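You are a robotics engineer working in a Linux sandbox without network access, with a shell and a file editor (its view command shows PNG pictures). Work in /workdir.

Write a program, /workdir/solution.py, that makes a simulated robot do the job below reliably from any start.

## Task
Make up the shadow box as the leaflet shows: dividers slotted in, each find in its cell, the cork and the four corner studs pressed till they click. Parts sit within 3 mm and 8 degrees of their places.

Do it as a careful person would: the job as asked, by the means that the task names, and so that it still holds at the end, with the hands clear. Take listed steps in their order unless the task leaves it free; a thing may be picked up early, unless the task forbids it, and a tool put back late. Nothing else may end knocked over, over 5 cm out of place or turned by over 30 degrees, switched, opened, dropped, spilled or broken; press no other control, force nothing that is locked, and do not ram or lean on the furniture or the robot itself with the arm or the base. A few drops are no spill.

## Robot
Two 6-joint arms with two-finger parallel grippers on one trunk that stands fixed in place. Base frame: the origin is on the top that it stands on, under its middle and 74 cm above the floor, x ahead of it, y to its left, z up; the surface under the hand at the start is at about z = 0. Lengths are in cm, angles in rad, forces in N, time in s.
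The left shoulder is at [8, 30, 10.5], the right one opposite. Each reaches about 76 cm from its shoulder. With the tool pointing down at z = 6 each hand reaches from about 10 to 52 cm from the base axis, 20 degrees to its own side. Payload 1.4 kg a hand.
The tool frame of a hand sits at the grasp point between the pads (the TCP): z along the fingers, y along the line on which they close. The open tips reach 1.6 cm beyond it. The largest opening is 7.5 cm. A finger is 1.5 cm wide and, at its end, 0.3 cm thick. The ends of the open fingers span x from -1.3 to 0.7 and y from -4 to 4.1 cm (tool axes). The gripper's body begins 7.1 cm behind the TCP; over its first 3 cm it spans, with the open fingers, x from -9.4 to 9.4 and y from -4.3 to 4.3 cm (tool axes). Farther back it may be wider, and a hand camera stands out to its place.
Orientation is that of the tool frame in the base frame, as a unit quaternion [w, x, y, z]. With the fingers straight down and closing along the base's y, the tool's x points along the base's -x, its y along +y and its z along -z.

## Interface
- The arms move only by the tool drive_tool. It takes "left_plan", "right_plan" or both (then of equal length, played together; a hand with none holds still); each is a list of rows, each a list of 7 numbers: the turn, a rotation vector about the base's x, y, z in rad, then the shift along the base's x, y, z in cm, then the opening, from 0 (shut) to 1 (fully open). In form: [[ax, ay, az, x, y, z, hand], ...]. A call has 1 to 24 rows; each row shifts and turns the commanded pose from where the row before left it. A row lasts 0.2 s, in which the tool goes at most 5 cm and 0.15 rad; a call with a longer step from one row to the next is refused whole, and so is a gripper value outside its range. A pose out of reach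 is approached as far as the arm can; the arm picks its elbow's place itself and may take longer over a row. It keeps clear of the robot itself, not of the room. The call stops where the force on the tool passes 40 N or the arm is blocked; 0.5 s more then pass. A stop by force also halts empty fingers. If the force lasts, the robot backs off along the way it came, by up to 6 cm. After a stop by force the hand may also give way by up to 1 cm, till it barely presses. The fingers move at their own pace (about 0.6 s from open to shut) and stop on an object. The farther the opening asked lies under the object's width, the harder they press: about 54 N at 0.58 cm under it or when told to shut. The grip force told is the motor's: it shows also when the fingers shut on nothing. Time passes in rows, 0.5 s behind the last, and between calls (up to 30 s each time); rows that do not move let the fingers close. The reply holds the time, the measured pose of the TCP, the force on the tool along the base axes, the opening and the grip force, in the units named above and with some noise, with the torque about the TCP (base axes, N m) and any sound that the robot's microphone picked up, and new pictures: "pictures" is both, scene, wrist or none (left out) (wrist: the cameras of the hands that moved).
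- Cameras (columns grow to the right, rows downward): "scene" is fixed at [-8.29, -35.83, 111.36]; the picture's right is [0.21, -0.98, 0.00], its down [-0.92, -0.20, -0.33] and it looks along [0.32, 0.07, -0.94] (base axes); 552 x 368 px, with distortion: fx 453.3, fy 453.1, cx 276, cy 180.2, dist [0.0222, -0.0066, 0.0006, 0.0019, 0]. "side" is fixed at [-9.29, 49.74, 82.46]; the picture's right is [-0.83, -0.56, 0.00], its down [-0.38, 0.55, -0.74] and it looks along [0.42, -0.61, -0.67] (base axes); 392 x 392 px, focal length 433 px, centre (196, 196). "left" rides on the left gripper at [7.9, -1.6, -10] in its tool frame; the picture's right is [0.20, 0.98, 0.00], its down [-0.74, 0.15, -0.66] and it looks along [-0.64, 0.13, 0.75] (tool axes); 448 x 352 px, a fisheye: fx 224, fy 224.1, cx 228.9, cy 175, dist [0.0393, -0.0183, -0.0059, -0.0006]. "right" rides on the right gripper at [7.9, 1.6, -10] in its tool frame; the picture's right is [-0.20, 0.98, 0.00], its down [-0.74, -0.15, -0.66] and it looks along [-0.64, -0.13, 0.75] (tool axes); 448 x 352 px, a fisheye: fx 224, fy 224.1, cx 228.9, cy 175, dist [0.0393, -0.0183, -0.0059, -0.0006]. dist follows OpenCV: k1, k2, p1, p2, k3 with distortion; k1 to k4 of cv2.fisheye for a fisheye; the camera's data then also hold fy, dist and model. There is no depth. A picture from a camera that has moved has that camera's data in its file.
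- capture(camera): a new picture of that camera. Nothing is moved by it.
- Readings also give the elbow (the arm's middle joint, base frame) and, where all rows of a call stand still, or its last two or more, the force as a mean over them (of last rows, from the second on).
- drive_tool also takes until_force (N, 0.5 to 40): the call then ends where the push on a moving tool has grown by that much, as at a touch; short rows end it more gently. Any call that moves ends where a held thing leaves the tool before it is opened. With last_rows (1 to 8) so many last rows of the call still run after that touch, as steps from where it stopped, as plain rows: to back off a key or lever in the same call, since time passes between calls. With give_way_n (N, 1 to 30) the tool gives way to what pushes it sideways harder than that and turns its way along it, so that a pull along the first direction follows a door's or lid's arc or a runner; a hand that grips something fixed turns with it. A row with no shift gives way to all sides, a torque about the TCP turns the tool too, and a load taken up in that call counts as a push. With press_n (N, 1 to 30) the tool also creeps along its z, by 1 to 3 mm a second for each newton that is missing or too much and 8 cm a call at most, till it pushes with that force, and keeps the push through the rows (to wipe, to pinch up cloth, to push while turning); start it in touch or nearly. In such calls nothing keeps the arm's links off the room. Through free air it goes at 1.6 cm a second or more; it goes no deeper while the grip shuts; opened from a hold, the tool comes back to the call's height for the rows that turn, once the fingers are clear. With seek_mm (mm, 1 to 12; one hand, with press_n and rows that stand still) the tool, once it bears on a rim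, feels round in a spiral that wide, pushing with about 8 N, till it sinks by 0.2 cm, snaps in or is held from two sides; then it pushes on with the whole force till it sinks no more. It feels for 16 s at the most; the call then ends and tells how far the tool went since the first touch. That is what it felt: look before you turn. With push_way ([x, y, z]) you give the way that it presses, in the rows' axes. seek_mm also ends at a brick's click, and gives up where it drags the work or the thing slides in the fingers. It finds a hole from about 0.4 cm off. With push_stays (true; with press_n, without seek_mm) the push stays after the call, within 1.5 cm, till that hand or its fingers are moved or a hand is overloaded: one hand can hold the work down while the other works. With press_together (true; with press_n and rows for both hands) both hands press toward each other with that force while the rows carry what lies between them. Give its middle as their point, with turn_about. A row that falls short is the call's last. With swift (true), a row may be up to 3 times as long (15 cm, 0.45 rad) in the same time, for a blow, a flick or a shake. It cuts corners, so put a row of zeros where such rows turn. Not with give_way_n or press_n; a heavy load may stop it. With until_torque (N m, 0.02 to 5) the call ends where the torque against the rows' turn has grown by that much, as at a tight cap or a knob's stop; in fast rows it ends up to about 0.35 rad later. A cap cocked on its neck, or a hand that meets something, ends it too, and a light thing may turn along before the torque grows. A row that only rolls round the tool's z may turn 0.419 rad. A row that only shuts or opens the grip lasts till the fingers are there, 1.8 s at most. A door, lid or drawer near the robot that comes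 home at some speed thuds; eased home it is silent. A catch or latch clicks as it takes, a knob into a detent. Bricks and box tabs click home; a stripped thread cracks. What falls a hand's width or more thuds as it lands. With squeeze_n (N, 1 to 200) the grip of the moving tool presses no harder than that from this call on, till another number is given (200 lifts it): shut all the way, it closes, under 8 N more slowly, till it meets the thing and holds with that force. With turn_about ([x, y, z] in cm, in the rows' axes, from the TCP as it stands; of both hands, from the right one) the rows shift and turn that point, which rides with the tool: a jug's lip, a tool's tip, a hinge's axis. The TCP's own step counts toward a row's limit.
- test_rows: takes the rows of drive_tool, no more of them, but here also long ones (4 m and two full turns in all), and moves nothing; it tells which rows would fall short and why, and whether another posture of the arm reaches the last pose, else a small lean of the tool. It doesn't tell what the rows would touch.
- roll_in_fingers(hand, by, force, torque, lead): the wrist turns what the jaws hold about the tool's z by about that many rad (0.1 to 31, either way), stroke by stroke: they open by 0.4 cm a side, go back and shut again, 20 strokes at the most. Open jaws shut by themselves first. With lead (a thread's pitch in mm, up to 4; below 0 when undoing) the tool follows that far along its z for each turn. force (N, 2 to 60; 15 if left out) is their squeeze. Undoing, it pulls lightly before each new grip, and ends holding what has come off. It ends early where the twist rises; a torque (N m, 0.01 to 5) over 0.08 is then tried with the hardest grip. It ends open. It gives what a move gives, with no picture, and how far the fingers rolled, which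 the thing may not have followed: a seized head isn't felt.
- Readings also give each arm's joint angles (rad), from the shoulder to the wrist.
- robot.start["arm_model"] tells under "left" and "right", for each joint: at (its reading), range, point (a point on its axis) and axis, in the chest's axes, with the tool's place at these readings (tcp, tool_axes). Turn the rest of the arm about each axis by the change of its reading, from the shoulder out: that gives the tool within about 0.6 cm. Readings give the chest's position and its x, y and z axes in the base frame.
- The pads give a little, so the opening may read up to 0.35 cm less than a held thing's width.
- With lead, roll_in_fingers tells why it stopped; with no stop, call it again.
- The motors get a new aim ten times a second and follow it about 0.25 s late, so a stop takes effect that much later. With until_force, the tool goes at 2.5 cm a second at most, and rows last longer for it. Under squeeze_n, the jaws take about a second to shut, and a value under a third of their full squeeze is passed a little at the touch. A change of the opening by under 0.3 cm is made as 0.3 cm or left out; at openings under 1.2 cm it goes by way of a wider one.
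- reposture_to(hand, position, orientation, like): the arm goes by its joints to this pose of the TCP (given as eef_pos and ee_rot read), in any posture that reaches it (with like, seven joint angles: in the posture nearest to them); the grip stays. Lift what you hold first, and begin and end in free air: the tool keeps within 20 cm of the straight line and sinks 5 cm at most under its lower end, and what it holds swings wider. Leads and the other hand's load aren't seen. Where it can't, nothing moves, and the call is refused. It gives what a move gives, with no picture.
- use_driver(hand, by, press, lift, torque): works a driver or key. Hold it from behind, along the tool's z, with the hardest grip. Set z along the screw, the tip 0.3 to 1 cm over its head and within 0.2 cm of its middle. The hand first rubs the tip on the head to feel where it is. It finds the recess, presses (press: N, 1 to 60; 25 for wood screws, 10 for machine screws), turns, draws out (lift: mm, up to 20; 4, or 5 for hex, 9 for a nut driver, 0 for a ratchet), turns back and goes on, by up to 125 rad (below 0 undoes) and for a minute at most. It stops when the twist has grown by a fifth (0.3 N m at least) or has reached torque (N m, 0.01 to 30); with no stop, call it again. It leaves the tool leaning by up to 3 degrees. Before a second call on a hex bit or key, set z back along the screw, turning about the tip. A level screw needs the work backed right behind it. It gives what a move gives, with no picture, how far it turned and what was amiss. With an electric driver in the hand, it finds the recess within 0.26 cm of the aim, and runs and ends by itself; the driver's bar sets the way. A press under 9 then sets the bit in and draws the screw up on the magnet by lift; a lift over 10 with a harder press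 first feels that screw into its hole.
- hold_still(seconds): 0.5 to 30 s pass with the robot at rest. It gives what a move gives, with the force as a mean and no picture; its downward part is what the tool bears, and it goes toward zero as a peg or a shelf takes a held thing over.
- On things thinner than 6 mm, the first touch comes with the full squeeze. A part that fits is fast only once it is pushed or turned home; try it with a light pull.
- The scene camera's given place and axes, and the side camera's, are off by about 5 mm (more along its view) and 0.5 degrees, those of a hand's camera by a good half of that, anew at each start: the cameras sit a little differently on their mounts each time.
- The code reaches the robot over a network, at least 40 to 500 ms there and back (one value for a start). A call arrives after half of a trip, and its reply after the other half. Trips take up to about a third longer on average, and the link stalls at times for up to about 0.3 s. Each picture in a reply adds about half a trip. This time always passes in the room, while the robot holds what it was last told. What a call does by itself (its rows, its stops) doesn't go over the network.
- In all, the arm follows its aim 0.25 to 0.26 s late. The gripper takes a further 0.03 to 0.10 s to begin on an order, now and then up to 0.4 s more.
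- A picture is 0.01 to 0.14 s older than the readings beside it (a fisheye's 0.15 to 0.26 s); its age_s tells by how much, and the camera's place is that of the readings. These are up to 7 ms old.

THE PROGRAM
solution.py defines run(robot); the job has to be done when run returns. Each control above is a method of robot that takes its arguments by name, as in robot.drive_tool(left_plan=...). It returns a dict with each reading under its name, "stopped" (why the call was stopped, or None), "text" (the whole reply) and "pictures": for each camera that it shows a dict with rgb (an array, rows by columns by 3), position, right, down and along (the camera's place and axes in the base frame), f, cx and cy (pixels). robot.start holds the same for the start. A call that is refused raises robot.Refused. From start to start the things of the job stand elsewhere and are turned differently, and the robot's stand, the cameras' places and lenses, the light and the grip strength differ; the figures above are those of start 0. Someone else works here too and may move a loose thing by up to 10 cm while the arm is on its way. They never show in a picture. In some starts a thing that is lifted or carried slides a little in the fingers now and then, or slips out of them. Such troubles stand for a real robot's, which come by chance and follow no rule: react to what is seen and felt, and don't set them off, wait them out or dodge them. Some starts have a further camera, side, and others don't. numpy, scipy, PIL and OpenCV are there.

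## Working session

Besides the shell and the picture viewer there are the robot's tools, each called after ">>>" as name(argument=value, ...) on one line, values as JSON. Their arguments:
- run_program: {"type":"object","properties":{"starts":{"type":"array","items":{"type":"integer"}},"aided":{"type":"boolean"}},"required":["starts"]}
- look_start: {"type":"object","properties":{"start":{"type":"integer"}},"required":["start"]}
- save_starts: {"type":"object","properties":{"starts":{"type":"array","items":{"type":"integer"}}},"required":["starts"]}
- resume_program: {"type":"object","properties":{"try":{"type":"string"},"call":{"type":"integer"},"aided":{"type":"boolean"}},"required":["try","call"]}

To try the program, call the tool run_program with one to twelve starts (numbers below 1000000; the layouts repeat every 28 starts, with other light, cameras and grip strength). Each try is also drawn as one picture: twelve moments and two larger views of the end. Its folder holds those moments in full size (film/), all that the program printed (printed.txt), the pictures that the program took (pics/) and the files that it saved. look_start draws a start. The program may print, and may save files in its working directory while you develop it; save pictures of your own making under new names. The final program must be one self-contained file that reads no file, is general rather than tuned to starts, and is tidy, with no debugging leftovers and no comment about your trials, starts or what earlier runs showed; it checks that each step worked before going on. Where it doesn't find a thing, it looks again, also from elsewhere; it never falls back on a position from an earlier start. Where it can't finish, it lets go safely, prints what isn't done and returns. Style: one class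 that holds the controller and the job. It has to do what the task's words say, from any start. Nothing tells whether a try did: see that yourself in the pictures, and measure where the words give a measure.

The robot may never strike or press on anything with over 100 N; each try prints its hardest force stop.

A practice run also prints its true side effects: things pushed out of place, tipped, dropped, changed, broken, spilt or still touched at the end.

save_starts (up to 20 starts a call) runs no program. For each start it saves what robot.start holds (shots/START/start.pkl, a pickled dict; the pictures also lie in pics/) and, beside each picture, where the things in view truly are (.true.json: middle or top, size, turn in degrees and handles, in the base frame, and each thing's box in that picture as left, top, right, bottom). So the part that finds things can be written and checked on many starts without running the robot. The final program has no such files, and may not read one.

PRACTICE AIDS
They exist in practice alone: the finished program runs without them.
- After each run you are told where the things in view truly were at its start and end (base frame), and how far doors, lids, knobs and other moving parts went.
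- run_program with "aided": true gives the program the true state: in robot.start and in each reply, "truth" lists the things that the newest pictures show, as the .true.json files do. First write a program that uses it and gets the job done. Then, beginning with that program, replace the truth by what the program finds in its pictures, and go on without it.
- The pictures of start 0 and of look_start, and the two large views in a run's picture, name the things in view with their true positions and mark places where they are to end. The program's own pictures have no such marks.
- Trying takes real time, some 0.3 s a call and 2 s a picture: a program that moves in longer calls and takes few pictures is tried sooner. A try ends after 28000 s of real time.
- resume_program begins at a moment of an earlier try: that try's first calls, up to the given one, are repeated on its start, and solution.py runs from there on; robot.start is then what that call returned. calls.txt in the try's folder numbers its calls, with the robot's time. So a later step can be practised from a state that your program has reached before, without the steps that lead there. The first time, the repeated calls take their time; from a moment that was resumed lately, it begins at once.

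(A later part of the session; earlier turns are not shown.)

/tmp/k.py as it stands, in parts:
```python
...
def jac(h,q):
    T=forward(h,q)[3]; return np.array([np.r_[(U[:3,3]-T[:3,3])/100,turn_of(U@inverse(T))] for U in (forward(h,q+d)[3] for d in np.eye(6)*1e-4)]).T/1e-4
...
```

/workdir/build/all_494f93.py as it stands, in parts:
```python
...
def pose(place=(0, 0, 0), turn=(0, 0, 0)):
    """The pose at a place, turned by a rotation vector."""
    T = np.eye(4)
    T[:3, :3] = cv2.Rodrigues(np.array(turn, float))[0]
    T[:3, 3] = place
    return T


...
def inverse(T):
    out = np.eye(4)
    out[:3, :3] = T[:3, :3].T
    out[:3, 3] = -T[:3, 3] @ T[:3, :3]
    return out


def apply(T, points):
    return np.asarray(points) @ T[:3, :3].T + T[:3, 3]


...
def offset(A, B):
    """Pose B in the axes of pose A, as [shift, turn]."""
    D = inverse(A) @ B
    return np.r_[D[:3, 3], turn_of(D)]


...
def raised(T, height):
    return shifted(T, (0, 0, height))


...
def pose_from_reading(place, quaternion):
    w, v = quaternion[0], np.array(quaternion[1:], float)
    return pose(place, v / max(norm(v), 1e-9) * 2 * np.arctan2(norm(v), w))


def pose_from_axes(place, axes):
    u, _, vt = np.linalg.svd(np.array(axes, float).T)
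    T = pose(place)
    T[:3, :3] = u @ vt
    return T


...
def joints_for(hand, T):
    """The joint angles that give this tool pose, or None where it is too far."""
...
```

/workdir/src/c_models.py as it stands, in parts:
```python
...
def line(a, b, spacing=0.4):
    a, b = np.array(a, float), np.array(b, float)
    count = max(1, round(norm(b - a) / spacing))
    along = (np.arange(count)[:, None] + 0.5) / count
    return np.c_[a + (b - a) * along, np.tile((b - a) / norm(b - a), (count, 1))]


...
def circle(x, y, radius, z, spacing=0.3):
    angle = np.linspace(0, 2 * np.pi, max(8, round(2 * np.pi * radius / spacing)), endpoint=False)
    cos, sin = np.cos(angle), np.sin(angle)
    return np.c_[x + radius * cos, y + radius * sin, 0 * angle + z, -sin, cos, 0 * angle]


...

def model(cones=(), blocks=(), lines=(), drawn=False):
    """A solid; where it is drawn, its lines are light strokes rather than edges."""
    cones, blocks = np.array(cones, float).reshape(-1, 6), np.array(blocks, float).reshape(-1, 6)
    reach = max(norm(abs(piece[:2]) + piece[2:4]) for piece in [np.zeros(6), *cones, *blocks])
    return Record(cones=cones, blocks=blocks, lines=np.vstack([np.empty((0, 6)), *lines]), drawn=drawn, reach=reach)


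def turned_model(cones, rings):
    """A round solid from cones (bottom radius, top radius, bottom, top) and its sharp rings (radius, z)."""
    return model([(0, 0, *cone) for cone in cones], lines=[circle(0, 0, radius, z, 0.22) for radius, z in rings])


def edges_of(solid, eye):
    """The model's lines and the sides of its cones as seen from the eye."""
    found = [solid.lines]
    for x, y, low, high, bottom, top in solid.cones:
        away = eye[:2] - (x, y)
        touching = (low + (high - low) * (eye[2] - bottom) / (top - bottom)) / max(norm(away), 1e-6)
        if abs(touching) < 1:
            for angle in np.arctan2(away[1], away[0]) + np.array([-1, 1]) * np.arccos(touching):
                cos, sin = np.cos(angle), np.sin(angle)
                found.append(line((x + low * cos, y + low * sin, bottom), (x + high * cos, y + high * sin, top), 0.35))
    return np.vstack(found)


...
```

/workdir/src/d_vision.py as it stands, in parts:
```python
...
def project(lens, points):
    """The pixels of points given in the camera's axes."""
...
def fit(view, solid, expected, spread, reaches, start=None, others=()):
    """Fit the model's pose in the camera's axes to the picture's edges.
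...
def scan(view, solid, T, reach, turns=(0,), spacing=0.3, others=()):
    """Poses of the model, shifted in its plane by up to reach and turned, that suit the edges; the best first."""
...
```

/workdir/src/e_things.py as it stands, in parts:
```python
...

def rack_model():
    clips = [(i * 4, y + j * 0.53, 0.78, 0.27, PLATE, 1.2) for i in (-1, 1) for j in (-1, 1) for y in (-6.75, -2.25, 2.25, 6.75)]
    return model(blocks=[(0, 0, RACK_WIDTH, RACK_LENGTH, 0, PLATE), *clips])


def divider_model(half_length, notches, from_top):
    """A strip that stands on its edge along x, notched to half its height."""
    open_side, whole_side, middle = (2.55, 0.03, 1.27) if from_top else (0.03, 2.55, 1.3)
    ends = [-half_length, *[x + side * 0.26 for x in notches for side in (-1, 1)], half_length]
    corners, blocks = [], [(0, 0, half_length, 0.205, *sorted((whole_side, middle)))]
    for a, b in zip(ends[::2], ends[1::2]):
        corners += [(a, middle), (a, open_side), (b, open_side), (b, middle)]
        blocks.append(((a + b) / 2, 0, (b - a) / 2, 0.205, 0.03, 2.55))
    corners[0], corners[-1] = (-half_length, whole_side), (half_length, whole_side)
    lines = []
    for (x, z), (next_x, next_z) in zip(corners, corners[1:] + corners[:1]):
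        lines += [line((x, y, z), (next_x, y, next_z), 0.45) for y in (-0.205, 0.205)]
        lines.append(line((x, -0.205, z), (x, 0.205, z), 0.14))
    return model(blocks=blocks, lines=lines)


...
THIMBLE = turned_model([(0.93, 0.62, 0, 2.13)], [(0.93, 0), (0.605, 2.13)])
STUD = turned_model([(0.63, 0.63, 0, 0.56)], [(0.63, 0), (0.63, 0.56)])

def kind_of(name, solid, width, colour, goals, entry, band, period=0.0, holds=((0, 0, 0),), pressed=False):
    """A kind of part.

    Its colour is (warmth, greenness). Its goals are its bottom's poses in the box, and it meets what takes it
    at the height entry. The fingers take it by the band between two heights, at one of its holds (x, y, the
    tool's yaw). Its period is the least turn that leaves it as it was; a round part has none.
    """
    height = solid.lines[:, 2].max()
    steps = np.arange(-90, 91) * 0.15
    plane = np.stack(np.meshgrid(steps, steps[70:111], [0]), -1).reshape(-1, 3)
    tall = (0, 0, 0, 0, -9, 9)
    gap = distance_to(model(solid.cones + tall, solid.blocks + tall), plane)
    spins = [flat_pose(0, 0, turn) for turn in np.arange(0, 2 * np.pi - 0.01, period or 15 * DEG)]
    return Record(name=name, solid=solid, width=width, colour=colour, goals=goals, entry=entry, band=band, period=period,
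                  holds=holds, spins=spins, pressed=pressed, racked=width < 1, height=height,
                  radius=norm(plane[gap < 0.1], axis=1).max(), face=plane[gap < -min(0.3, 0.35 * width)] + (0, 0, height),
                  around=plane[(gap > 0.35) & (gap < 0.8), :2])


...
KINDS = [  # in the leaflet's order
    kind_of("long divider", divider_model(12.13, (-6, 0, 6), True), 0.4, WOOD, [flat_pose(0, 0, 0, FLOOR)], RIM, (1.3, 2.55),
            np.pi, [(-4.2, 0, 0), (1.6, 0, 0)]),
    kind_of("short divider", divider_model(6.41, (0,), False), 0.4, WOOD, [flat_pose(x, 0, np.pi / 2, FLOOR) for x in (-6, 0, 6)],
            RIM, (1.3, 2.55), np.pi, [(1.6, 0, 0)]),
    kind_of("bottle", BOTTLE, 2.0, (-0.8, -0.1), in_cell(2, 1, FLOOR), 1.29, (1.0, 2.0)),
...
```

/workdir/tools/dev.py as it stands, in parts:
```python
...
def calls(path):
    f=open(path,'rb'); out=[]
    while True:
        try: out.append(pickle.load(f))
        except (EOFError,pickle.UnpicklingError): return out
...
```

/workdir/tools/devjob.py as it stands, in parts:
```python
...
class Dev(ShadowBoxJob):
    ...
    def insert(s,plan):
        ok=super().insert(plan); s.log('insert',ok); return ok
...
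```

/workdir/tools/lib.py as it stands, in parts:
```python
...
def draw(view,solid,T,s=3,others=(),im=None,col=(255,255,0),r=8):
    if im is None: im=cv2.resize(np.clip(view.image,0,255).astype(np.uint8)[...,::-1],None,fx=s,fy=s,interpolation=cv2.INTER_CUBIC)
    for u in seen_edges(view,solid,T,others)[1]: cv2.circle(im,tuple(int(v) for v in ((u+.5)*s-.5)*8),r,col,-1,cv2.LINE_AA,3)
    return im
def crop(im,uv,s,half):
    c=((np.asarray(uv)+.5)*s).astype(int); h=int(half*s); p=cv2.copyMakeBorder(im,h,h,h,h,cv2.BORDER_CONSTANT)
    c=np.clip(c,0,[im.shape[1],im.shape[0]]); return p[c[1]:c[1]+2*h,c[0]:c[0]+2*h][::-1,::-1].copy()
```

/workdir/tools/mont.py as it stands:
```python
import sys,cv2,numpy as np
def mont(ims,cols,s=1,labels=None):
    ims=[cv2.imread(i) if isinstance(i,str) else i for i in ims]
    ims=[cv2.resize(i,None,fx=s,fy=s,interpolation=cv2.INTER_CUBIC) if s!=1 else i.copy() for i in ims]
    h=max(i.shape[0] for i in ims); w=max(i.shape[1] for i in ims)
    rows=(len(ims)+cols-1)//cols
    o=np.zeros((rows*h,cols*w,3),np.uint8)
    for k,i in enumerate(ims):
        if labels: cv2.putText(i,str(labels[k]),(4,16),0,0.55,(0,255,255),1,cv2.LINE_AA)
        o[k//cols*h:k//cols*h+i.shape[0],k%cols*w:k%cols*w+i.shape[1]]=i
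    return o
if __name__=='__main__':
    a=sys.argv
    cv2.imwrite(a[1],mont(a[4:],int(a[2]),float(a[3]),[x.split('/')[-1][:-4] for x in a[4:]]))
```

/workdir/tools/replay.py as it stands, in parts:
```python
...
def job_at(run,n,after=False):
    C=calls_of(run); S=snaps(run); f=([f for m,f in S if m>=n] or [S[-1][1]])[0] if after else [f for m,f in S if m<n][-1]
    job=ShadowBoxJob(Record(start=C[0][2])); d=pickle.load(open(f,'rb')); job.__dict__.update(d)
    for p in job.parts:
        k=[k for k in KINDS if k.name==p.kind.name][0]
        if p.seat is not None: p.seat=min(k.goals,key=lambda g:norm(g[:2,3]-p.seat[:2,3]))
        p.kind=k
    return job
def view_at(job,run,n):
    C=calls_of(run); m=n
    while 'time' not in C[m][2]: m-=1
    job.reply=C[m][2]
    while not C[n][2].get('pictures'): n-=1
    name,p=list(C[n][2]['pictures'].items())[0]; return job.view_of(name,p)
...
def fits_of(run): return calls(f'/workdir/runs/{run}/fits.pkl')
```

View /workdir/v/a.png

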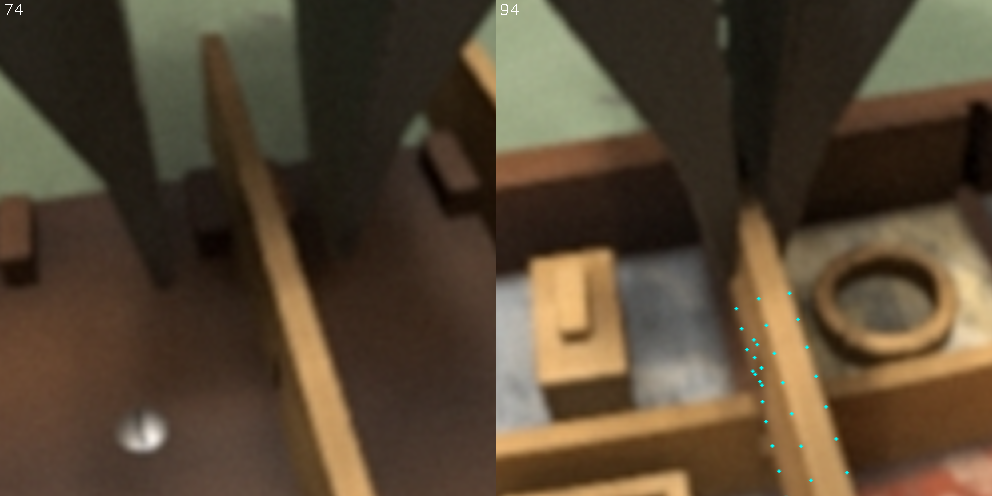

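```bash
cd /workdir; python - <<'E'
p='src/c_models.py'; s=open(p).read()
s=s.replace('''def model(cones=(), blocks=(), lines=(), drawn=False):
    """A solid; where it is drawn, its lines are light strokes rather than edges."""''','''def model(cones=(), blocks=(), lines=(), drawn=False, dome=None):
    """A solid; where it is drawn, its lines are light strokes rather than edges. A dome is (radius, foot, height)."""''')
s=s.replace("drawn=drawn, reach=reach)","drawn=drawn, dome=dome, reach=reach)")
s=s.replace('''    """The model's lines and the sides of its cones as seen from the eye."""
    found = [solid.lines]
''','''    """The model's lines, the sides of its cones and the outline of its dome as seen from the eye."""
    found = [solid.lines]
    if solid.dome:
        radius, foot, height = solid.dome
        scale = np.array([radius, radius, height])
        sight = (eye - (0, 0, foot)) / scale
        across = np.cross(sight, (0, 0, 1)) + (1e-9, 0, 0)
        rim = circle(0, 0, 1, 0, 0.2).reshape(-1, 2, 3) @ pose_from_axes((0, 0, 0), [across, np.cross(sight, across), sight])[:3, :3].T
        rim = (rim * scale).reshape(-1, 6) + (0, 0, foot, 0, 0, 0)
        found.append(rim[rim[:, 2] > foot])
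''')
s=s.replace('''def turned_model(cones, rings):
    """A round solid from cones (bottom radius, top radius, bottom, top) and its sharp rings (radius, z)."""
    return model([(0, 0, *cone) for cone in cones], lines=[circle(0, 0, radius, z, 0.22) for radius, z in rings])
''','''def turned_model(cones, rings, dome=None):
    """A round solid from cones (bottom radius, top radius, bottom, top) and its sharp rings (radius, z)."""
    lines = [circle(0, 0, radius, z, min(0.22, radius / 5)) for radius, z in rings]
    return model([(0, 0, *cone) for cone in cones], lines=lines, dome=dome)
''')
open(p,'w').write(s)
p='src/e_things.py'; s=open(p).read()
s=s.replace('''        lines += [line((x, y, z), (next_x, y, next_z), 0.45) for y in (-0.205, 0.205)]
        lines.append(line((x, -0.205, z), (x, 0.205, z), 0.14))''','''        lines += [line((x, y, z), (next_x, y, next_z), 0.7 if z == next_z else 0.25) for y in (-0.205, 0.205)]
        lines.append(line((x, -0.16, z), (x, 0.16, z), 0.05))''')
s=s.replace("STUD = turned_model([(0.63, 0.63, 0, 0.56)], [(0.63, 0), (0.63, 0.56)])","STUD = turned_model([(0.62, 0.62, 0, 0.56)], [(0.62, 0)], dome=(0.62, 0.56, 0.42))")
s=s.replace("    height = solid.lines[:, 2].max()\n","    height = sum(solid.dome[1:]) if solid.dome else solid.lines[:, 2].max()\n")
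s=s.replace('''def rack_model():''','''def fingers_model(opening):
    """The fingers and the front of the gripper's body as blocks, in the tool's axes."""
    levels, backs, thicknesses = np.array(FINGER_SECTIONS)[::-1].T
    blocks = [(-4.3, 0, 5.1, 4.3, -11, -6.5)]
    for z in np.arange(TIP, -6.5, -0.45):
        back, thickness = np.interp(z - 0.3, levels, backs), np.interp(z - 0.3, levels, thicknesses)
        blocks += [((0.66 + back) / 2, side * (opening + thickness) / 2, (0.66 - back) / 2, thickness / 2, z - 0.45, z)
                   for side in (-1, 1)]
    return model(blocks=blocks)


def rack_model():''')
open(p,'w').write(s)
E
grep -n "swell\|0.12" src/d_vision.py
cat > /tmp/stud.py <<'E'
import sys; sys.path.insert(0,'/workdir/tools')
from replay import *
run='015_start5'; job=job_at(run,568); k=KINDS[-1]
part=min([p for p in job.parts if p.kind is k],key=lambda p:norm(p.pose[:2,3]-(34,16)))
V=[view_at(job,run,n) for n in(568,570)]
v=view_at(job,run,591); v.clear[:]=255; V.append(v); v=view_at(job,run,578); v.clear[:]=255; V.append(v)
G=[x for x in fits_of(run) if x[0]==591][0][4][0][1]
ims=[]
for i,v in enumerate(V):
    oth=[(fingers_model(1.25),v.gripper[0])] if i>1 else []
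    T=inverse(v.camera)@raised(part.pose,-.11) if i<2 else G
    st=scan(v,k.solid,T,.8,[0],.08,oth)[:4]; fs=[fit(v,k.solid,s,[.3,.3,.02,.005,.005,1e-4],(2,1.5,1.5),others=oth) for s in st]
    print([(round(f.share,2),int(f.count),offset(T,f.pose)[:2].round(2)) for f in fs]); f=max(fs,key=lambda f:f.share)
    ims.append(crop(draw(v,k.solid,f.pose,8,oth,r=9),project(v.lens,apply(f.pose,(0,0,.4))),8,17))
cv2.imwrite('/workdir/v/a.png',np.hstack(ims))
E
python /tmp/stud.py
```

```text
67:        keep &= ~hides(other, back[:3, 3], apply(back, points), 0.12)
[(np.float32(1.0), 38, array([-0.  ,  0.09])), (np.float32(0.38), 14, array([ 0.97, -0.92])), (np.float32(0.21), 8, array([-0.75, -0.41])), (np.float32(0.29), 11, array([-0.35, -0.74]))]
[(np.float32(0.89), 34, array([0.05, 0.19])), (np.float32(0.37), 14, array([0.91, 0.04])), (np.float32(0.5), 19, array([1.06, 0.4 ])), (np.float32(0.21), 6, array([-0.8 , -0.75]))]
[(np.float32(0.96), 21, array([-0.48,  0.01])), (np.float32(0.52), 8, array([0.  , 0.12])), (np.float32(0.38), 8, array([ 0.32, -0.23])), (np.float32(0.35), 8, array([0.48, 0.35]))]
[(np.float32(0.87), 20, array([-0.47,  0.03])), (np.float32(0.87), 20, array([-0.47,  0.01])), (np.float32(0.32), 11, array([-0.95,  0.21])), (np.float32(0.4), 8, array([ 0.31, -0.24]))]
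```

View /workdir/v/a.png

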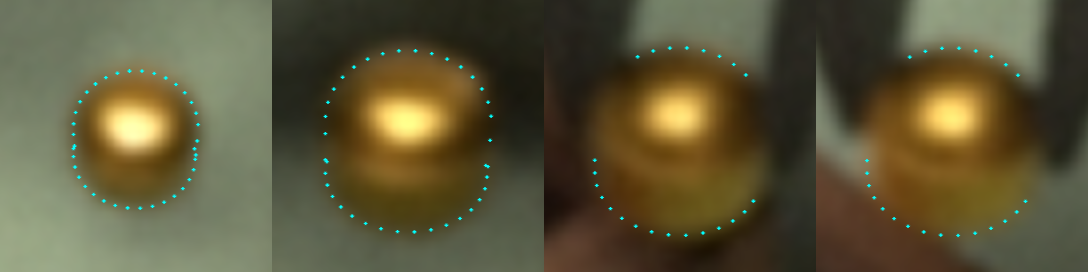

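```bash
cd /workdir; cat > /tmp/k2.py <<'E'
exec(open('/tmp/k.py').read().split('for run in')[0])
for run,n0,n1 in(('015_start4',268,273),('015_start3',262,275)):
    C=calls(f'/workdir/runs/{run}/calls.pkl'); r=C[0][2]; aim={h:pose_from_reading(r[h+'_eef_pos'],r[h+'_ee_rot']) for h in HANDS}; A={}
    for n,(name,k,r) in enumerate(C):
        if name!='drive_tool': continue
        h='left' if 'left_plan' in k else 'right'
        for row in k[h+'_plan']:
            aim[h][:3,:3]=pose(turn=row[:3])[:3,:3]@aim[h][:3,:3]; aim[h][:3,3]+=row[3:6]
        A[n]=aim['right'].copy(),pose_from_reading(r['right_eef_pos'],r['right_ee_rot']),r
    ms=[m for m in A if n0+2<m<=n1+2]; print([(A[m][1][:3,3]-A[m][0][:3,3]).round(1) for m in ms]); d=A[ms[1]][1][2,3]-A[ms[1]][0][2,3]
    a,T,r=A[n0+1]; q=joints_for('right',T); dq=joints_for('right',raised(a,d))-q; J=jac('right',q); tau=-J.T@np.r_[r['right_force'],r['right_wrist_torque']]
    print('dq',dq*1e3,'tau',tau,'K',tau/dq, r['right_wrist_torque'])
E
python /tmp/k2.py
```

```text
[array([-0. , -0.1, -3.3]), array([-0.2,  0.6, -3.2]), array([ 0.6,  1.2, -3.1])]
dq [  -7.302   61.867   70.    -109.576   -5.031  -10.229] tau [-0.437  5.538  4.733 -0.838  0.065 -0.041] K [ 59.847  89.512  67.608   7.646 -12.841   4.053] [-0.14, 0.12, 0.05]
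[array([ 0. ,  0.1, -3.7]), array([ 0.3,  0.1, -5.4]), array([ 0.3,  0.1, -5.4]), array([ 0.3,  0.1, -5.4]), array([ 0.3,  0.1, -5.4]), array([ 0.3,  0.1, -5.4]), array([ 0.2,  0.1, -5.4]), array([ 0.2,  0.1, -5.4]), array([ 0.2,  0.1, -5.4]), array([ 0.2,  0.1, -5.4]), array([ 0.2,  0. , -5.3])]
dq [  20.112   83.704   50.035 -101.702   63.956    6.661] tau [ 1.905  6.692  2.988 -0.753  0.706  0.096] K [94.736 79.948 59.727  7.406 11.04  14.415] [-0.26, 0.11, 0.03]
```

```bash
cd /workdir; wc -l src/* tools/*; cat solution.py; cat tools/devjob.py tools/lib.py
```

```text
    104 src/a_geometry.py
     97 src/b_arm.py
    103 src/c_models.py
    146 src/d_vision.py
    211 src/e_things.py
    183 src/f_search.py
    386 src/m_job.py
    100 src/n_find.py
     83 src/o_plan.py
    108 src/p_pick.py
    107 src/q_put.py
      0 tools/__pycache__
     28 tools/armcal.py
     62 tools/base.py
     33 tools/boxcal.py
    115 tools/boxcal2.py
     19 tools/boxcal3.py
     30 tools/bundle.py
     33 tools/cam.py
     64 tools/dev.py
     50 tools/devjob.py
     33 tools/findtest.py
     33 tools/fingercal.py
     56 tools/kin.py
     16 tools/lib.py
     14 tools/mont.py
     44 tools/partcal.py
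     33 tools/plantest.py
     45 tools/rackcal.py
     32 tools/replay.py
     32 tools/selfcal.py
     28 tools/show.py
      8 tools/trace.py
      8 tools/up.py
   2444 total
import sys; sys.path.insert(0,'/workdir/tools')
from devjob import *
def run(robot):
    job=Dev(Rec(robot)); job.log(SOURCE); job.log(job.survey())
    for kind in KINDS:
        if not job.install(kind):
            print('failed',kind.name)
            if job.held: break
    job.park('left'); job.park('right')
# logging subclass for practice runs
from dev import *
def f(a,n=2): return '['+' '.join(f'%.{n}f'%x for x in np.ravel(a))+']'
class Dev(ShadowBoxJob):
    def log(s,*a):
        with open('log.txt','a') as o: print(f"#{s.robot.n} t{s.reply['time']:.0f}",*a,file=o)
    def snap(s,name):
        d={k:v for k,v in s.__dict__.items() if k not in('robot','views','reply')}
        kinds=[KINDS.index(p.kind) if 0 else [i for i,k in enumerate(KINDS) if k is p.kind][0] for p in s.parts]
        pickle.dump(d,open(f'snap_{s.robot.n}_{name}.pkl','wb'))
    def drive(s,hand,poses=(),**k):
        ok=super().drive(hand,poses,**k)
        extra=[l for l in s.reply['text'].split('\n') if not l.startswith(('left_','right_','chest','time','left joints','right joints','stops so far'))]
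        if not ok or extra: s.log('drive',ok,s.reply['stopped'],extra)
        return ok
    def settle(s,hand,T,tol,*a,**k):
        n=s.robot.n; ok=super().settle(hand,T,tol,*a,**k); h=s.tool(hand)
        s.log(' settle',ok,'n',s.robot.n-n,'err',f(h[:3,3]-T[:3,3]),f(turn_of(h@inverse(T))*1e3,0),'lag',f(s.lag[hand]*1e3,0)); return ok
    def glide(s,hand,T,**k):
        ok=super().glide(hand,T,**k); s.log(' glide err',f(s.tool(hand)[:3,3]-T[:3,3]),'F',f(s.reply[hand+'_force'],0)); return ok
    def plan_for(s,parts):
        p=super().plan_for(parts); s.snap('plan')
        s.log('PLAN',*( (p.part.kind.name,p.hand,'lean %.0f'%(np.arcsin(norm(p.hold[:2,2]))/DEG),'cost %.1f'%p.cost,'from',f(p.part.pose[:2,3],0),'to',f(p.target[:2,3],0),'relay' if p.seat is None else '','open',p.pick.opening,p.put.opening) if p else [None])); return p
    def measure(s,part,view,where,*a,**k):
        r=super().measure(part,view,where,*a,**k)
        if sys._getframe(1).f_code.co_name in('sight','pick_up'): s.log(' measure',part.kind.name,'%.2f'%r.rating,f(offset(where,r.place)[[0,1,2,5]]))
        return r
    def feel_table(s,hand,T):
        h=super().feel_table(hand,T); s.log(' table',h and round(h,2)); return h
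    def close_on(s,plan,where):
        ok=super().close_on(plan,where); s.log(' close',ok,s.reply[plan.hand+'_opening'],s.reply[plan.hand+'_finger_force'],f(offset(inverse(s.held.grip),s.held.pose)[:3]) if ok else ''); return ok
    def fit_held(s,view):
        r=super().fit_held(view); s.log(' held share %.2f n %d'%(r.share,r.count),f(offset(s.held.pose,r.held)[:3]),f(offset(s.held.pose,r.held)[3:]*1e3,0))
        s.pic(view,'held',[(s.held.part.kind.solid,r.pose,())]); return r
    def fit_box(s,view,others=(),**k):
        r=super().fit_box(view,others,**k)
        if sys._getframe(1).f_code.co_name!='calibrate' and s.rack is not None:
            o=offset(s.box(),s.camera(view.hand,view.q)@r.pose); s.log(' box share %.2f n %d'%(r.share,r.count),f(o[:3]),f(o[3:]*1e3,0)); s.lastbox=(BOX,r.pose,others)
        return r
    def pic(s,view,name,items):
        with open('fits.pkl','ab') as o: pickle.dump((s.robot.n,name,view.hand,view.gripper,items+[getattr(s,'lastbox',None)]),o)
    def seated(s,part,view):
        ok=super().seated(part,view); c=getattr(part,'check',None)
        s.log('SEATED',part.kind.name,ok,*(('share %.2f n %d'%(c[0].share,c[0].count),f(c[1][:3]),f(c[1][3:]*1e3,0)) if c else ()))
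        if c: s.pic(view,'seated',[(part.kind.solid,c[0].pose,())])
        return ok
    def insert(s,plan):
        ok=super().insert(plan); s.log('insert',ok); return ok
    def pick_up(s,plan):
        ok=super().pick_up(plan); s.log('pick',ok); return ok
# dev loader: executes the source pieces in one namespace
import glob as _g, pickle, sys, time, json, os
import hashlib as _h
_src=''.join(open(_f).read() for _f in sorted(_g.glob('/workdir/src/[a-z]_*.py'))) if not os.environ.get('SRC') else open(os.environ['SRC']).read()
_f='/workdir/build/all_%s.py'%_h.md5(_src.encode()).hexdigest()[:6]
if not os.path.exists(_f): open(_f,'w').write(_src)
exec(compile(_src,_f,'exec'),globals()); SOURCE=_f
np.set_printoptions(precision=3,suppress=True,linewidth=170)
from mont import mont
def draw(view,solid,T,s=3,others=(),im=None,col=(255,255,0),r=8):
    if im is None: im=cv2.resize(np.clip(view.image,0,255).astype(np.uint8)[...,::-1],None,fx=s,fy=s,interpolation=cv2.INTER_CUBIC)
    for u in seen_edges(view,solid,T,others)[1]: cv2.circle(im,tuple(int(v) for v in ((u+.5)*s-.5)*8),r,col,-1,cv2.LINE_AA,3)
    return im
def crop(im,uv,s,half):
    c=((np.asarray(uv)+.5)*s).astype(int); h=int(half*s); p=cv2.copyMakeBorder(im,h,h,h,h,cv2.BORDER_CONSTANT)
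    c=np.clip(c,0,[im.shape[1],im.shape[0]]); return p[c[1]:c[1]+2*h,c[0]:c[0]+2*h][::-1,::-1].copy()wc: tools/__pycache__: Is a directory
```

```bash
cd /workdir; cat src/a_geometry.py src/b_arm.py src/c_models.py
```

```text
"""Make up the shadow box: slot in the dividers, set each find in its cell, press in the cork and the studs.

The hand cameras do the measuring. Each arm is calibrated against the box, each part is fitted as a
solid model on the table, in the fingers and in its place, and the soft arm is servoed onto the target.
Lengths are in cm and angles in rad; poses are 4 x 4 matrices.
"""
from functools import lru_cache
from types import SimpleNamespace as Record

import cv2
import numpy as np
from scipy.ndimage import gaussian_filter1d
from scipy.optimize import linear_sum_assignment

cv2.setNumThreads(1)
norm = np.linalg.norm
DEG = np.pi / 180
HANDS = ("left", "right")
OTHER = {"left": "right", "right": "left"}


# ---------------------------------------------------------------------------------------------- poses

def pose(place=(0, 0, 0), turn=(0, 0, 0)):
    """The pose at a place, turned by a rotation vector."""
    T = np.eye(4)
    T[:3, :3] = cv2.Rodrigues(np.array(turn, float))[0]
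    T[:3, 3] = place
    return T


def flat_pose(x, y, yaw=0.0, z=0.0):
    return pose((x, y, z), (0, 0, yaw))


def inverse(T):
    out = np.eye(4)
    out[:3, :3] = T[:3, :3].T
    out[:3, 3] = -T[:3, 3] @ T[:3, :3]
    return out


def apply(T, points):
    return np.asarray(points) @ T[:3, :3].T + T[:3, 3]


def turn_of(T):
    """The rotation vector of a pose."""
    return cv2.Rodrigues(T[:3, :3])[0].ravel()


def offset(A, B):
    """Pose B in the axes of pose A, as [shift, turn]."""
    D = inverse(A) @ B
    return np.r_[D[:3, 3], turn_of(D)]


def nudged(T, step):
    """The pose moved by [shift, turn] in its own axes."""
    return T @ pose(step[:3], step[3:])


def shifted(T, shift):
    """The pose moved along the axes that it is given in."""
    return pose(shift) @ T


def raised(T, height):
    return shifted(T, (0, 0, height))


def yaw_of(T):
    return np.arctan2(T[1, 0], T[0, 0])


def tilt_of(T):
    return np.arccos(np.clip(T[2, 2], -1, 1))


def levelled(T, z=0.0):
    return flat_pose(T[0, 3], T[1, 3], yaw_of(T), z)


def wrap(angle, period=2 * np.pi):
    return (angle + period / 2) % period - period / 2


def tool_pose(place, yaw, lean=0.0):
    """The tool pointing down, its camera looking along yaw, its fingers leaning that way by lean."""
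    return pose(place, (0, 0, yaw)) @ pose(turn=(0, np.pi - lean, 0))


def pose_from_reading(place, quaternion):
    w, v = quaternion[0], np.array(quaternion[1:], float)
    return pose(place, v / max(norm(v), 1e-9) * 2 * np.arctan2(norm(v), w))


def pose_from_axes(place, axes):
    u, _, vt = np.linalg.svd(np.array(axes, float).T)
    T = pose(place)
    T[:3, :3] = u @ vt
    return T


# ------------------------------------------------------------------------------------------------ arm

SHOULDER = {"left": np.array([6, 30, 10.5]), "right": np.array([6, -30, 10.5])}
MIRROR = {"left": np.diag([1.0, -1, 1, 1]), "right": np.eye(4)}
JOINT_LOW = np.array([-2.583, -1.536, 0.035, -1.536, 0.035, -2.059])
JOINT_HIGH = np.array([3.019, 2.059, 3.054, 1.536, 3.107, 2.059])
UPPER_ARM, FOREARM, WRIST = 26.4, np.array([-6, 0, 24.5]), 7.4
TCP_FROM_WRIST = np.array([4.4, 0, 16.63])
CAMERA_MOUNT = pose_from_axes((7.88, 1.63, -10), [(-0.203, 0.9792, 0), (-0.7384, -0.153, -0.6568),
                                                  (-0.6431, -0.1334, 0.754)])
CAMERA = {"right": CAMERA_MOUNT, "left": MIRROR["left"] @ CAMERA_MOUNT @ np.diag([-1.0, 1, 1, 1])}
FULL_OPENING = 7.5
TIP = 1.6  # how far the fingertips reach beyond the TCP
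QUARTER_TURN = pose(turn=(-np.pi / 2, 0, 0))


def forward(hand, q):
    """The poses of the upper arm, the forearm, the wrist and the tool at these joint angles."""
    upper = pose(turn=(0, 0, q[0])) @ pose((2, 0, 0), (0, q[1], 0))
    fore = upper @ pose((0, 0, UPPER_ARM), (0, q[2], 0))
    wrist = fore @ pose(FOREARM, (0, q[3], 0))
    tool = wrist @ pose((0, 0, WRIST), (q[4], 0, 0)) @ pose(turn=(0, q[5], 0)) @ QUARTER_TURN @ pose(TCP_FROM_WRIST)
    return pose(SHOULDER[hand]) @ MIRROR[hand] @ np.array([upper, fore, wrist, tool]) @ MIRROR[hand]


def joints_for(hand, T):
    """The joint angles that give this tool pose, or None where it is too far."""
    T = MIRROR[hand] @ shifted(T, -SHOULDER[hand]) @ MIRROR[hand]
    wrist = apply(T, -TCP_FROM_WRIST)
    azimuth = np.arctan2(wrist[1], wrist[0])
    T = pose(turn=(0, 0, -azimuth)) @ T
    pitch, swing = np.arctan2(T[0, 2], T[2, 2]) % (2 * np.pi), np.arccos(np.clip(T[1, 2], -1, 1))
    roll = (pose(turn=(0, pitch, 0)) @ pose(turn=(swing, 0, 0))).T[:3, :3] @ T[:3, 0]
    out, up = np.hypot(*wrist[:2]) - 2 - WRIST * np.sin(pitch), wrist[2] - WRIST * np.cos(pitch)
    length = norm(FOREARM)
    cosine = (out ** 2 + up ** 2 - UPPER_ARM ** 2 - length ** 2) / (2 * UPPER_ARM * length)
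    if abs(cosine) > 1:
        return None
    bend = np.arccos(cosine)
    shoulder = np.arctan2(out, up) - np.arctan2(length * np.sin(bend), UPPER_ARM + length * cosine)
    elbow = bend - np.arctan2(FOREARM[0], FOREARM[2])
    return np.array([azimuth, shoulder, elbow, pitch - shoulder - elbow, swing, np.arctan2(-roll[2], roll[0])])


def joint_margin(q):
    """How far the joints are from their ends and the elbow from being stretched."""
    return -1.0 if q is None else min((q - JOINT_LOW).min(), (JOINT_HIGH - q).min(), q[2] - 0.45)


def joint_errors(errors, q):
    """How far the links stand from the motors' readings: six offsets and four sags under gravity."""
    upper, fore, hand = np.sin(np.cumsum(q[1:4]))
    return errors[:6] + [0, errors[6] * upper + errors[7] * fore, errors[8] * fore, errors[9] * hand, 0, 0]


def finger_points(opening, sections):
    """Corners of both fingers in the tool's axes; a section is (z, back x, thickness)."""
    return np.array([[[(x, side * (opening / 2 + y), z) for x in (0.66, back) for y in (0, thickness)]
                      for z, back, thickness in sections] for side in (-1, 1)])


FINGER_SECTIONS = [(1.6, -0.5, 0.27), (0.7, -1.25, 0.39), (-0.3, -2.1, 0.56), (-1.25, -3.0, 0.73), (-3.2, -4.7, 1.55),
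                   (-5.3, -6.4, 2.45), (-7.2, -8.0, 2.45)]
TIP_CORNERS = np.array([(0.63, 0, TIP), (-0.5, 0, TIP), (-3.0, 0, -1.25)])
# Spheres round the links: (index in forward(), x, y, z, radius).
LINK_SPHERES = np.array([(0, 0, 0, 3, 4.5), (0, 0, 0, 8, 4), (0, 0, 0, 13, 4), (0, 0, 0, 19, 4.2), (0, 0, 0, 26.4, 5),
                         (1, -6, 0, 3, 4.8), (1, -6, 0, 11, 3.8), (1, -6, 0, 18, 3.8),
                         (2, 0, 0, 0, 4.2), (2, 0, 0, 7.4, 4), (2, -6, 0, 7.7, 3.3), (3, -4.4, 0, -12, 3.5), (3, 3.5, 0, -11.5, 1.5),
                         *[(3, 9.2, y, -11.8, 1.8) for y in (-1.7, 1.7)],
                         *[(3, x, y, -8.2, 2.4) for x in (-7.4, -1) for y in (-2.6, 2.6)]])
HAND_SPHERES = LINK_SPHERES[:, 0] >= 2
FINGER_SPHERES = np.array([(x, y, z, radius) for y in (-1.7, 1.7) for x, z, radius in ((0, 0.3, 1.2), (-0.8, -3.2, 2.5), (-4, -5.2, 2.8))])
# The arms' feet and the mast: (x, y, z, radius).
FIXED_SPHERES = np.array([*[(6, y, z, 4.8) for y in (-30, 30) for z in (2, 6.5, 11)], (0, 0, 1, 5.8), (0, 0, 6, 4.7),
                          *[(-0.37 * (z - 8), 0, z, 2.8) for z in range(12, 64, 4)]])
PARKED = np.array([0, -0.35, 1.35, 0.5, np.pi / 2, 0])


def link_spheres(links):
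    """The spheres round an arm whose links stand at these poses, as rows of (x, y, z, radius)."""
    frames = links[LINK_SPHERES[:, 0].astype(int)]
    return np.c_[np.einsum("nij,nj->ni", frames[:, :3, :3], LINK_SPHERES[:, 1:4]) + frames[:, :3, 3], LINK_SPHERES[:, 4]]


def sphere_gaps(some, others):
    return norm(some[:, None, :3] - others[:, :3], axis=2) - some[:, 3:] - others[:, 3]


def finger_cloud(opening):
    """Points all over the lower part of both fingers, in the tool's axes."""
    sections = np.array(FINGER_SECTIONS)[::-1].T
    z = TIP - np.array([0, 0.3, 0.6, 1, 1.4, 1.9, 2.4, 3, 3.7, 4.5])
    x = np.linspace(0.66, np.interp(z, sections[0], sections[1]), 7)
    y = opening / 2 + np.outer([0, 1], np.interp(z, sections[0], sections[2]))
    return np.stack(np.broadcast_arrays(x[:, None], np.r_[y, -y], z), -1).reshape(-1, 3)


# --------------------------------------------------------------------------------------- solid models
# A model is a union of upright cones (x, y, bottom radius, top radius, bottom, top) and blocks
# (x, y, half length, half width, bottom, top), with sampled lines (point, direction) for its other edges.

def line(a, b, spacing=0.4):
    a, b = np.array(a, float), np.array(b, float)
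    count = max(1, round(norm(b - a) / spacing))
    along = (np.arange(count)[:, None] + 0.5) / count
    return np.c_[a + (b - a) * along, np.tile((b - a) / norm(b - a), (count, 1))]


def outline(corners, z, spacing=0.4, closed=True):
    ends = zip(corners, [*corners[1:], corners[0]] if closed else corners[1:])
    return np.vstack([line((*a, z), (*b, z), spacing) for a, b in ends])


def rectangle(x, y, a, b, z, spacing=0.6):
    return outline([(x - a, y - b), (x + a, y - b), (x + a, y + b), (x - a, y + b)], z, spacing)


def circle(x, y, radius, z, spacing=0.3):
    angle = np.linspace(0, 2 * np.pi, max(8, round(2 * np.pi * radius / spacing)), endpoint=False)
    cos, sin = np.cos(angle), np.sin(angle)
    return np.c_[x + radius * cos, y + radius * sin, 0 * angle + z, -sin, cos, 0 * angle]


def block_edges(x, y, a, b, bottom, top, spacing=0.6):
    corners = [line((x + i * a, y + j * b, bottom), (x + i * a, y + j * b, top), spacing)
               for i in (-1, 1) for j in (-1, 1)]
    return np.vstack([rectangle(x, y, a, b, bottom, spacing), rectangle(x, y, a, b, top, spacing), *corners])


def model(cones=(), blocks=(), lines=(), drawn=False, dome=None):
    """A solid; where it is drawn, its lines are light strokes rather than edges. A dome is (radius, foot, height)."""
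    cones, blocks = np.array(cones, float).reshape(-1, 6), np.array(blocks, float).reshape(-1, 6)
    reach = max(norm(abs(piece[:2]) + piece[2:4]) for piece in [np.zeros(6), *cones, *blocks])
    return Record(cones=cones, blocks=blocks, lines=np.vstack([np.empty((0, 6)), *lines]), drawn=drawn, dome=dome, reach=reach)


def turned_model(cones, rings, dome=None):
    """A round solid from cones (bottom radius, top radius, bottom, top) and its sharp rings (radius, z)."""
    lines = [circle(0, 0, radius, z, min(0.22, radius / 5)) for radius, z in rings]
    return model([(0, 0, *cone) for cone in cones], lines=lines, dome=dome)


def edges_of(solid, eye):
    """The model's lines, the sides of its cones and the outline of its dome as seen from the eye."""
    found = [solid.lines]
    if solid.dome:
        radius, foot, height = solid.dome
        scale = np.array([radius, radius, height])
        sight = (eye - (0, 0, foot)) / scale
        across = np.cross(sight, (0, 0, 1)) + (1e-9, 0, 0)
        rim = circle(0, 0, 1, 0, 0.2).reshape(-1, 2, 3) @ pose_from_axes((0, 0, 0), [across, np.cross(sight, across), sight])[:3, :3].T
        rim = (rim * scale).reshape(-1, 6) + (0, 0, foot, 0, 0, 0)
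        found.append(rim[rim[:, 2] > foot])
    for x, y, low, high, bottom, top in solid.cones:
        away = eye[:2] - (x, y)
        touching = (low + (high - low) * (eye[2] - bottom) / (top - bottom)) / max(norm(away), 1e-6)
        if abs(touching) < 1:
            for angle in np.arctan2(away[1], away[0]) + np.array([-1, 1]) * np.arccos(touching):
                cos, sin = np.cos(angle), np.sin(angle)
                found.append(line((x + low * cos, y + low * sin, bottom), (x + high * cos, y + high * sin, top), 0.35))
    return np.vstack(found)


def hides(solid, eye, points, swell=-0.03):
    """Which of the points the model, grown by swell, hides from the eye."""
    sight = eye - points
    sight[np.abs(sight) < 1e-9] = 1e-9
    hidden = np.zeros(len(points), bool)
    if len(solid.blocks):
        x, y, a, b, bottom, top = solid.blocks.T
        ends = [(corner[None] - points[:, None]) / sight[:, None]
                for corner in (np.c_[x - a, y - b, bottom] - swell, np.c_[x + a, y + b, top] + swell)]
        hidden |= (np.maximum(np.minimum(*ends).max(2), 0) < np.minimum(np.maximum(*ends).min(2), 1)).any(1)
    if len(solid.cones):
        x, y, low, high, bottom, top = solid.cones.T
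        ends = [(z - points[:, 2:]) / sight[:, 2:] for z in (bottom - swell, top + swell)]
        first, last = np.maximum(np.minimum(*ends), 0), np.minimum(np.maximum(*ends), 1)
        dx, dy = points[:, :1] - x, points[:, 1:2] - y
        nearest = -(dx * sight[:, :1] + dy * sight[:, 1:2]) / (sight[:, :2] ** 2).sum(1, keepdims=True)
        for t in (first, last, np.clip(nearest, first, last)):
            radius = low + (high - low) * np.clip((points[:, 2:] + t * sight[:, 2:] - bottom) / (top - bottom), 0, 1)
            hidden |= ((first < last) & (np.hypot(dx + t * sight[:, :1], dy + t * sight[:, 1:2]) < radius + swell)).any(1)
    return hidden


def distance_to(solid, points):
    """The distance of each point from the model; below zero inside it."""
    gaps = []
    x, y, z = (points[:, i:i + 1] for i in range(3))
    if len(solid.blocks):
        cx, cy, a, b, bottom, top = solid.blocks.T
        gaps.append(np.stack([abs(x - cx) - a, abs(y - cy) - b, np.maximum(bottom - z, z - top)]))
    if len(solid.cones):
        cx, cy, low, high, bottom, top = solid.cones.T
        side = np.hypot(x - cx, y - cy) - np.maximum(low, high)
        gaps.append(np.stack([side, np.minimum(side, 0), np.maximum(bottom - z, z - top)]))
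    gaps = np.concatenate(gaps, 2)
    return (norm(np.maximum(gaps, 0), axis=0) + np.minimum(gaps.max(0), 0)).min(1)
```

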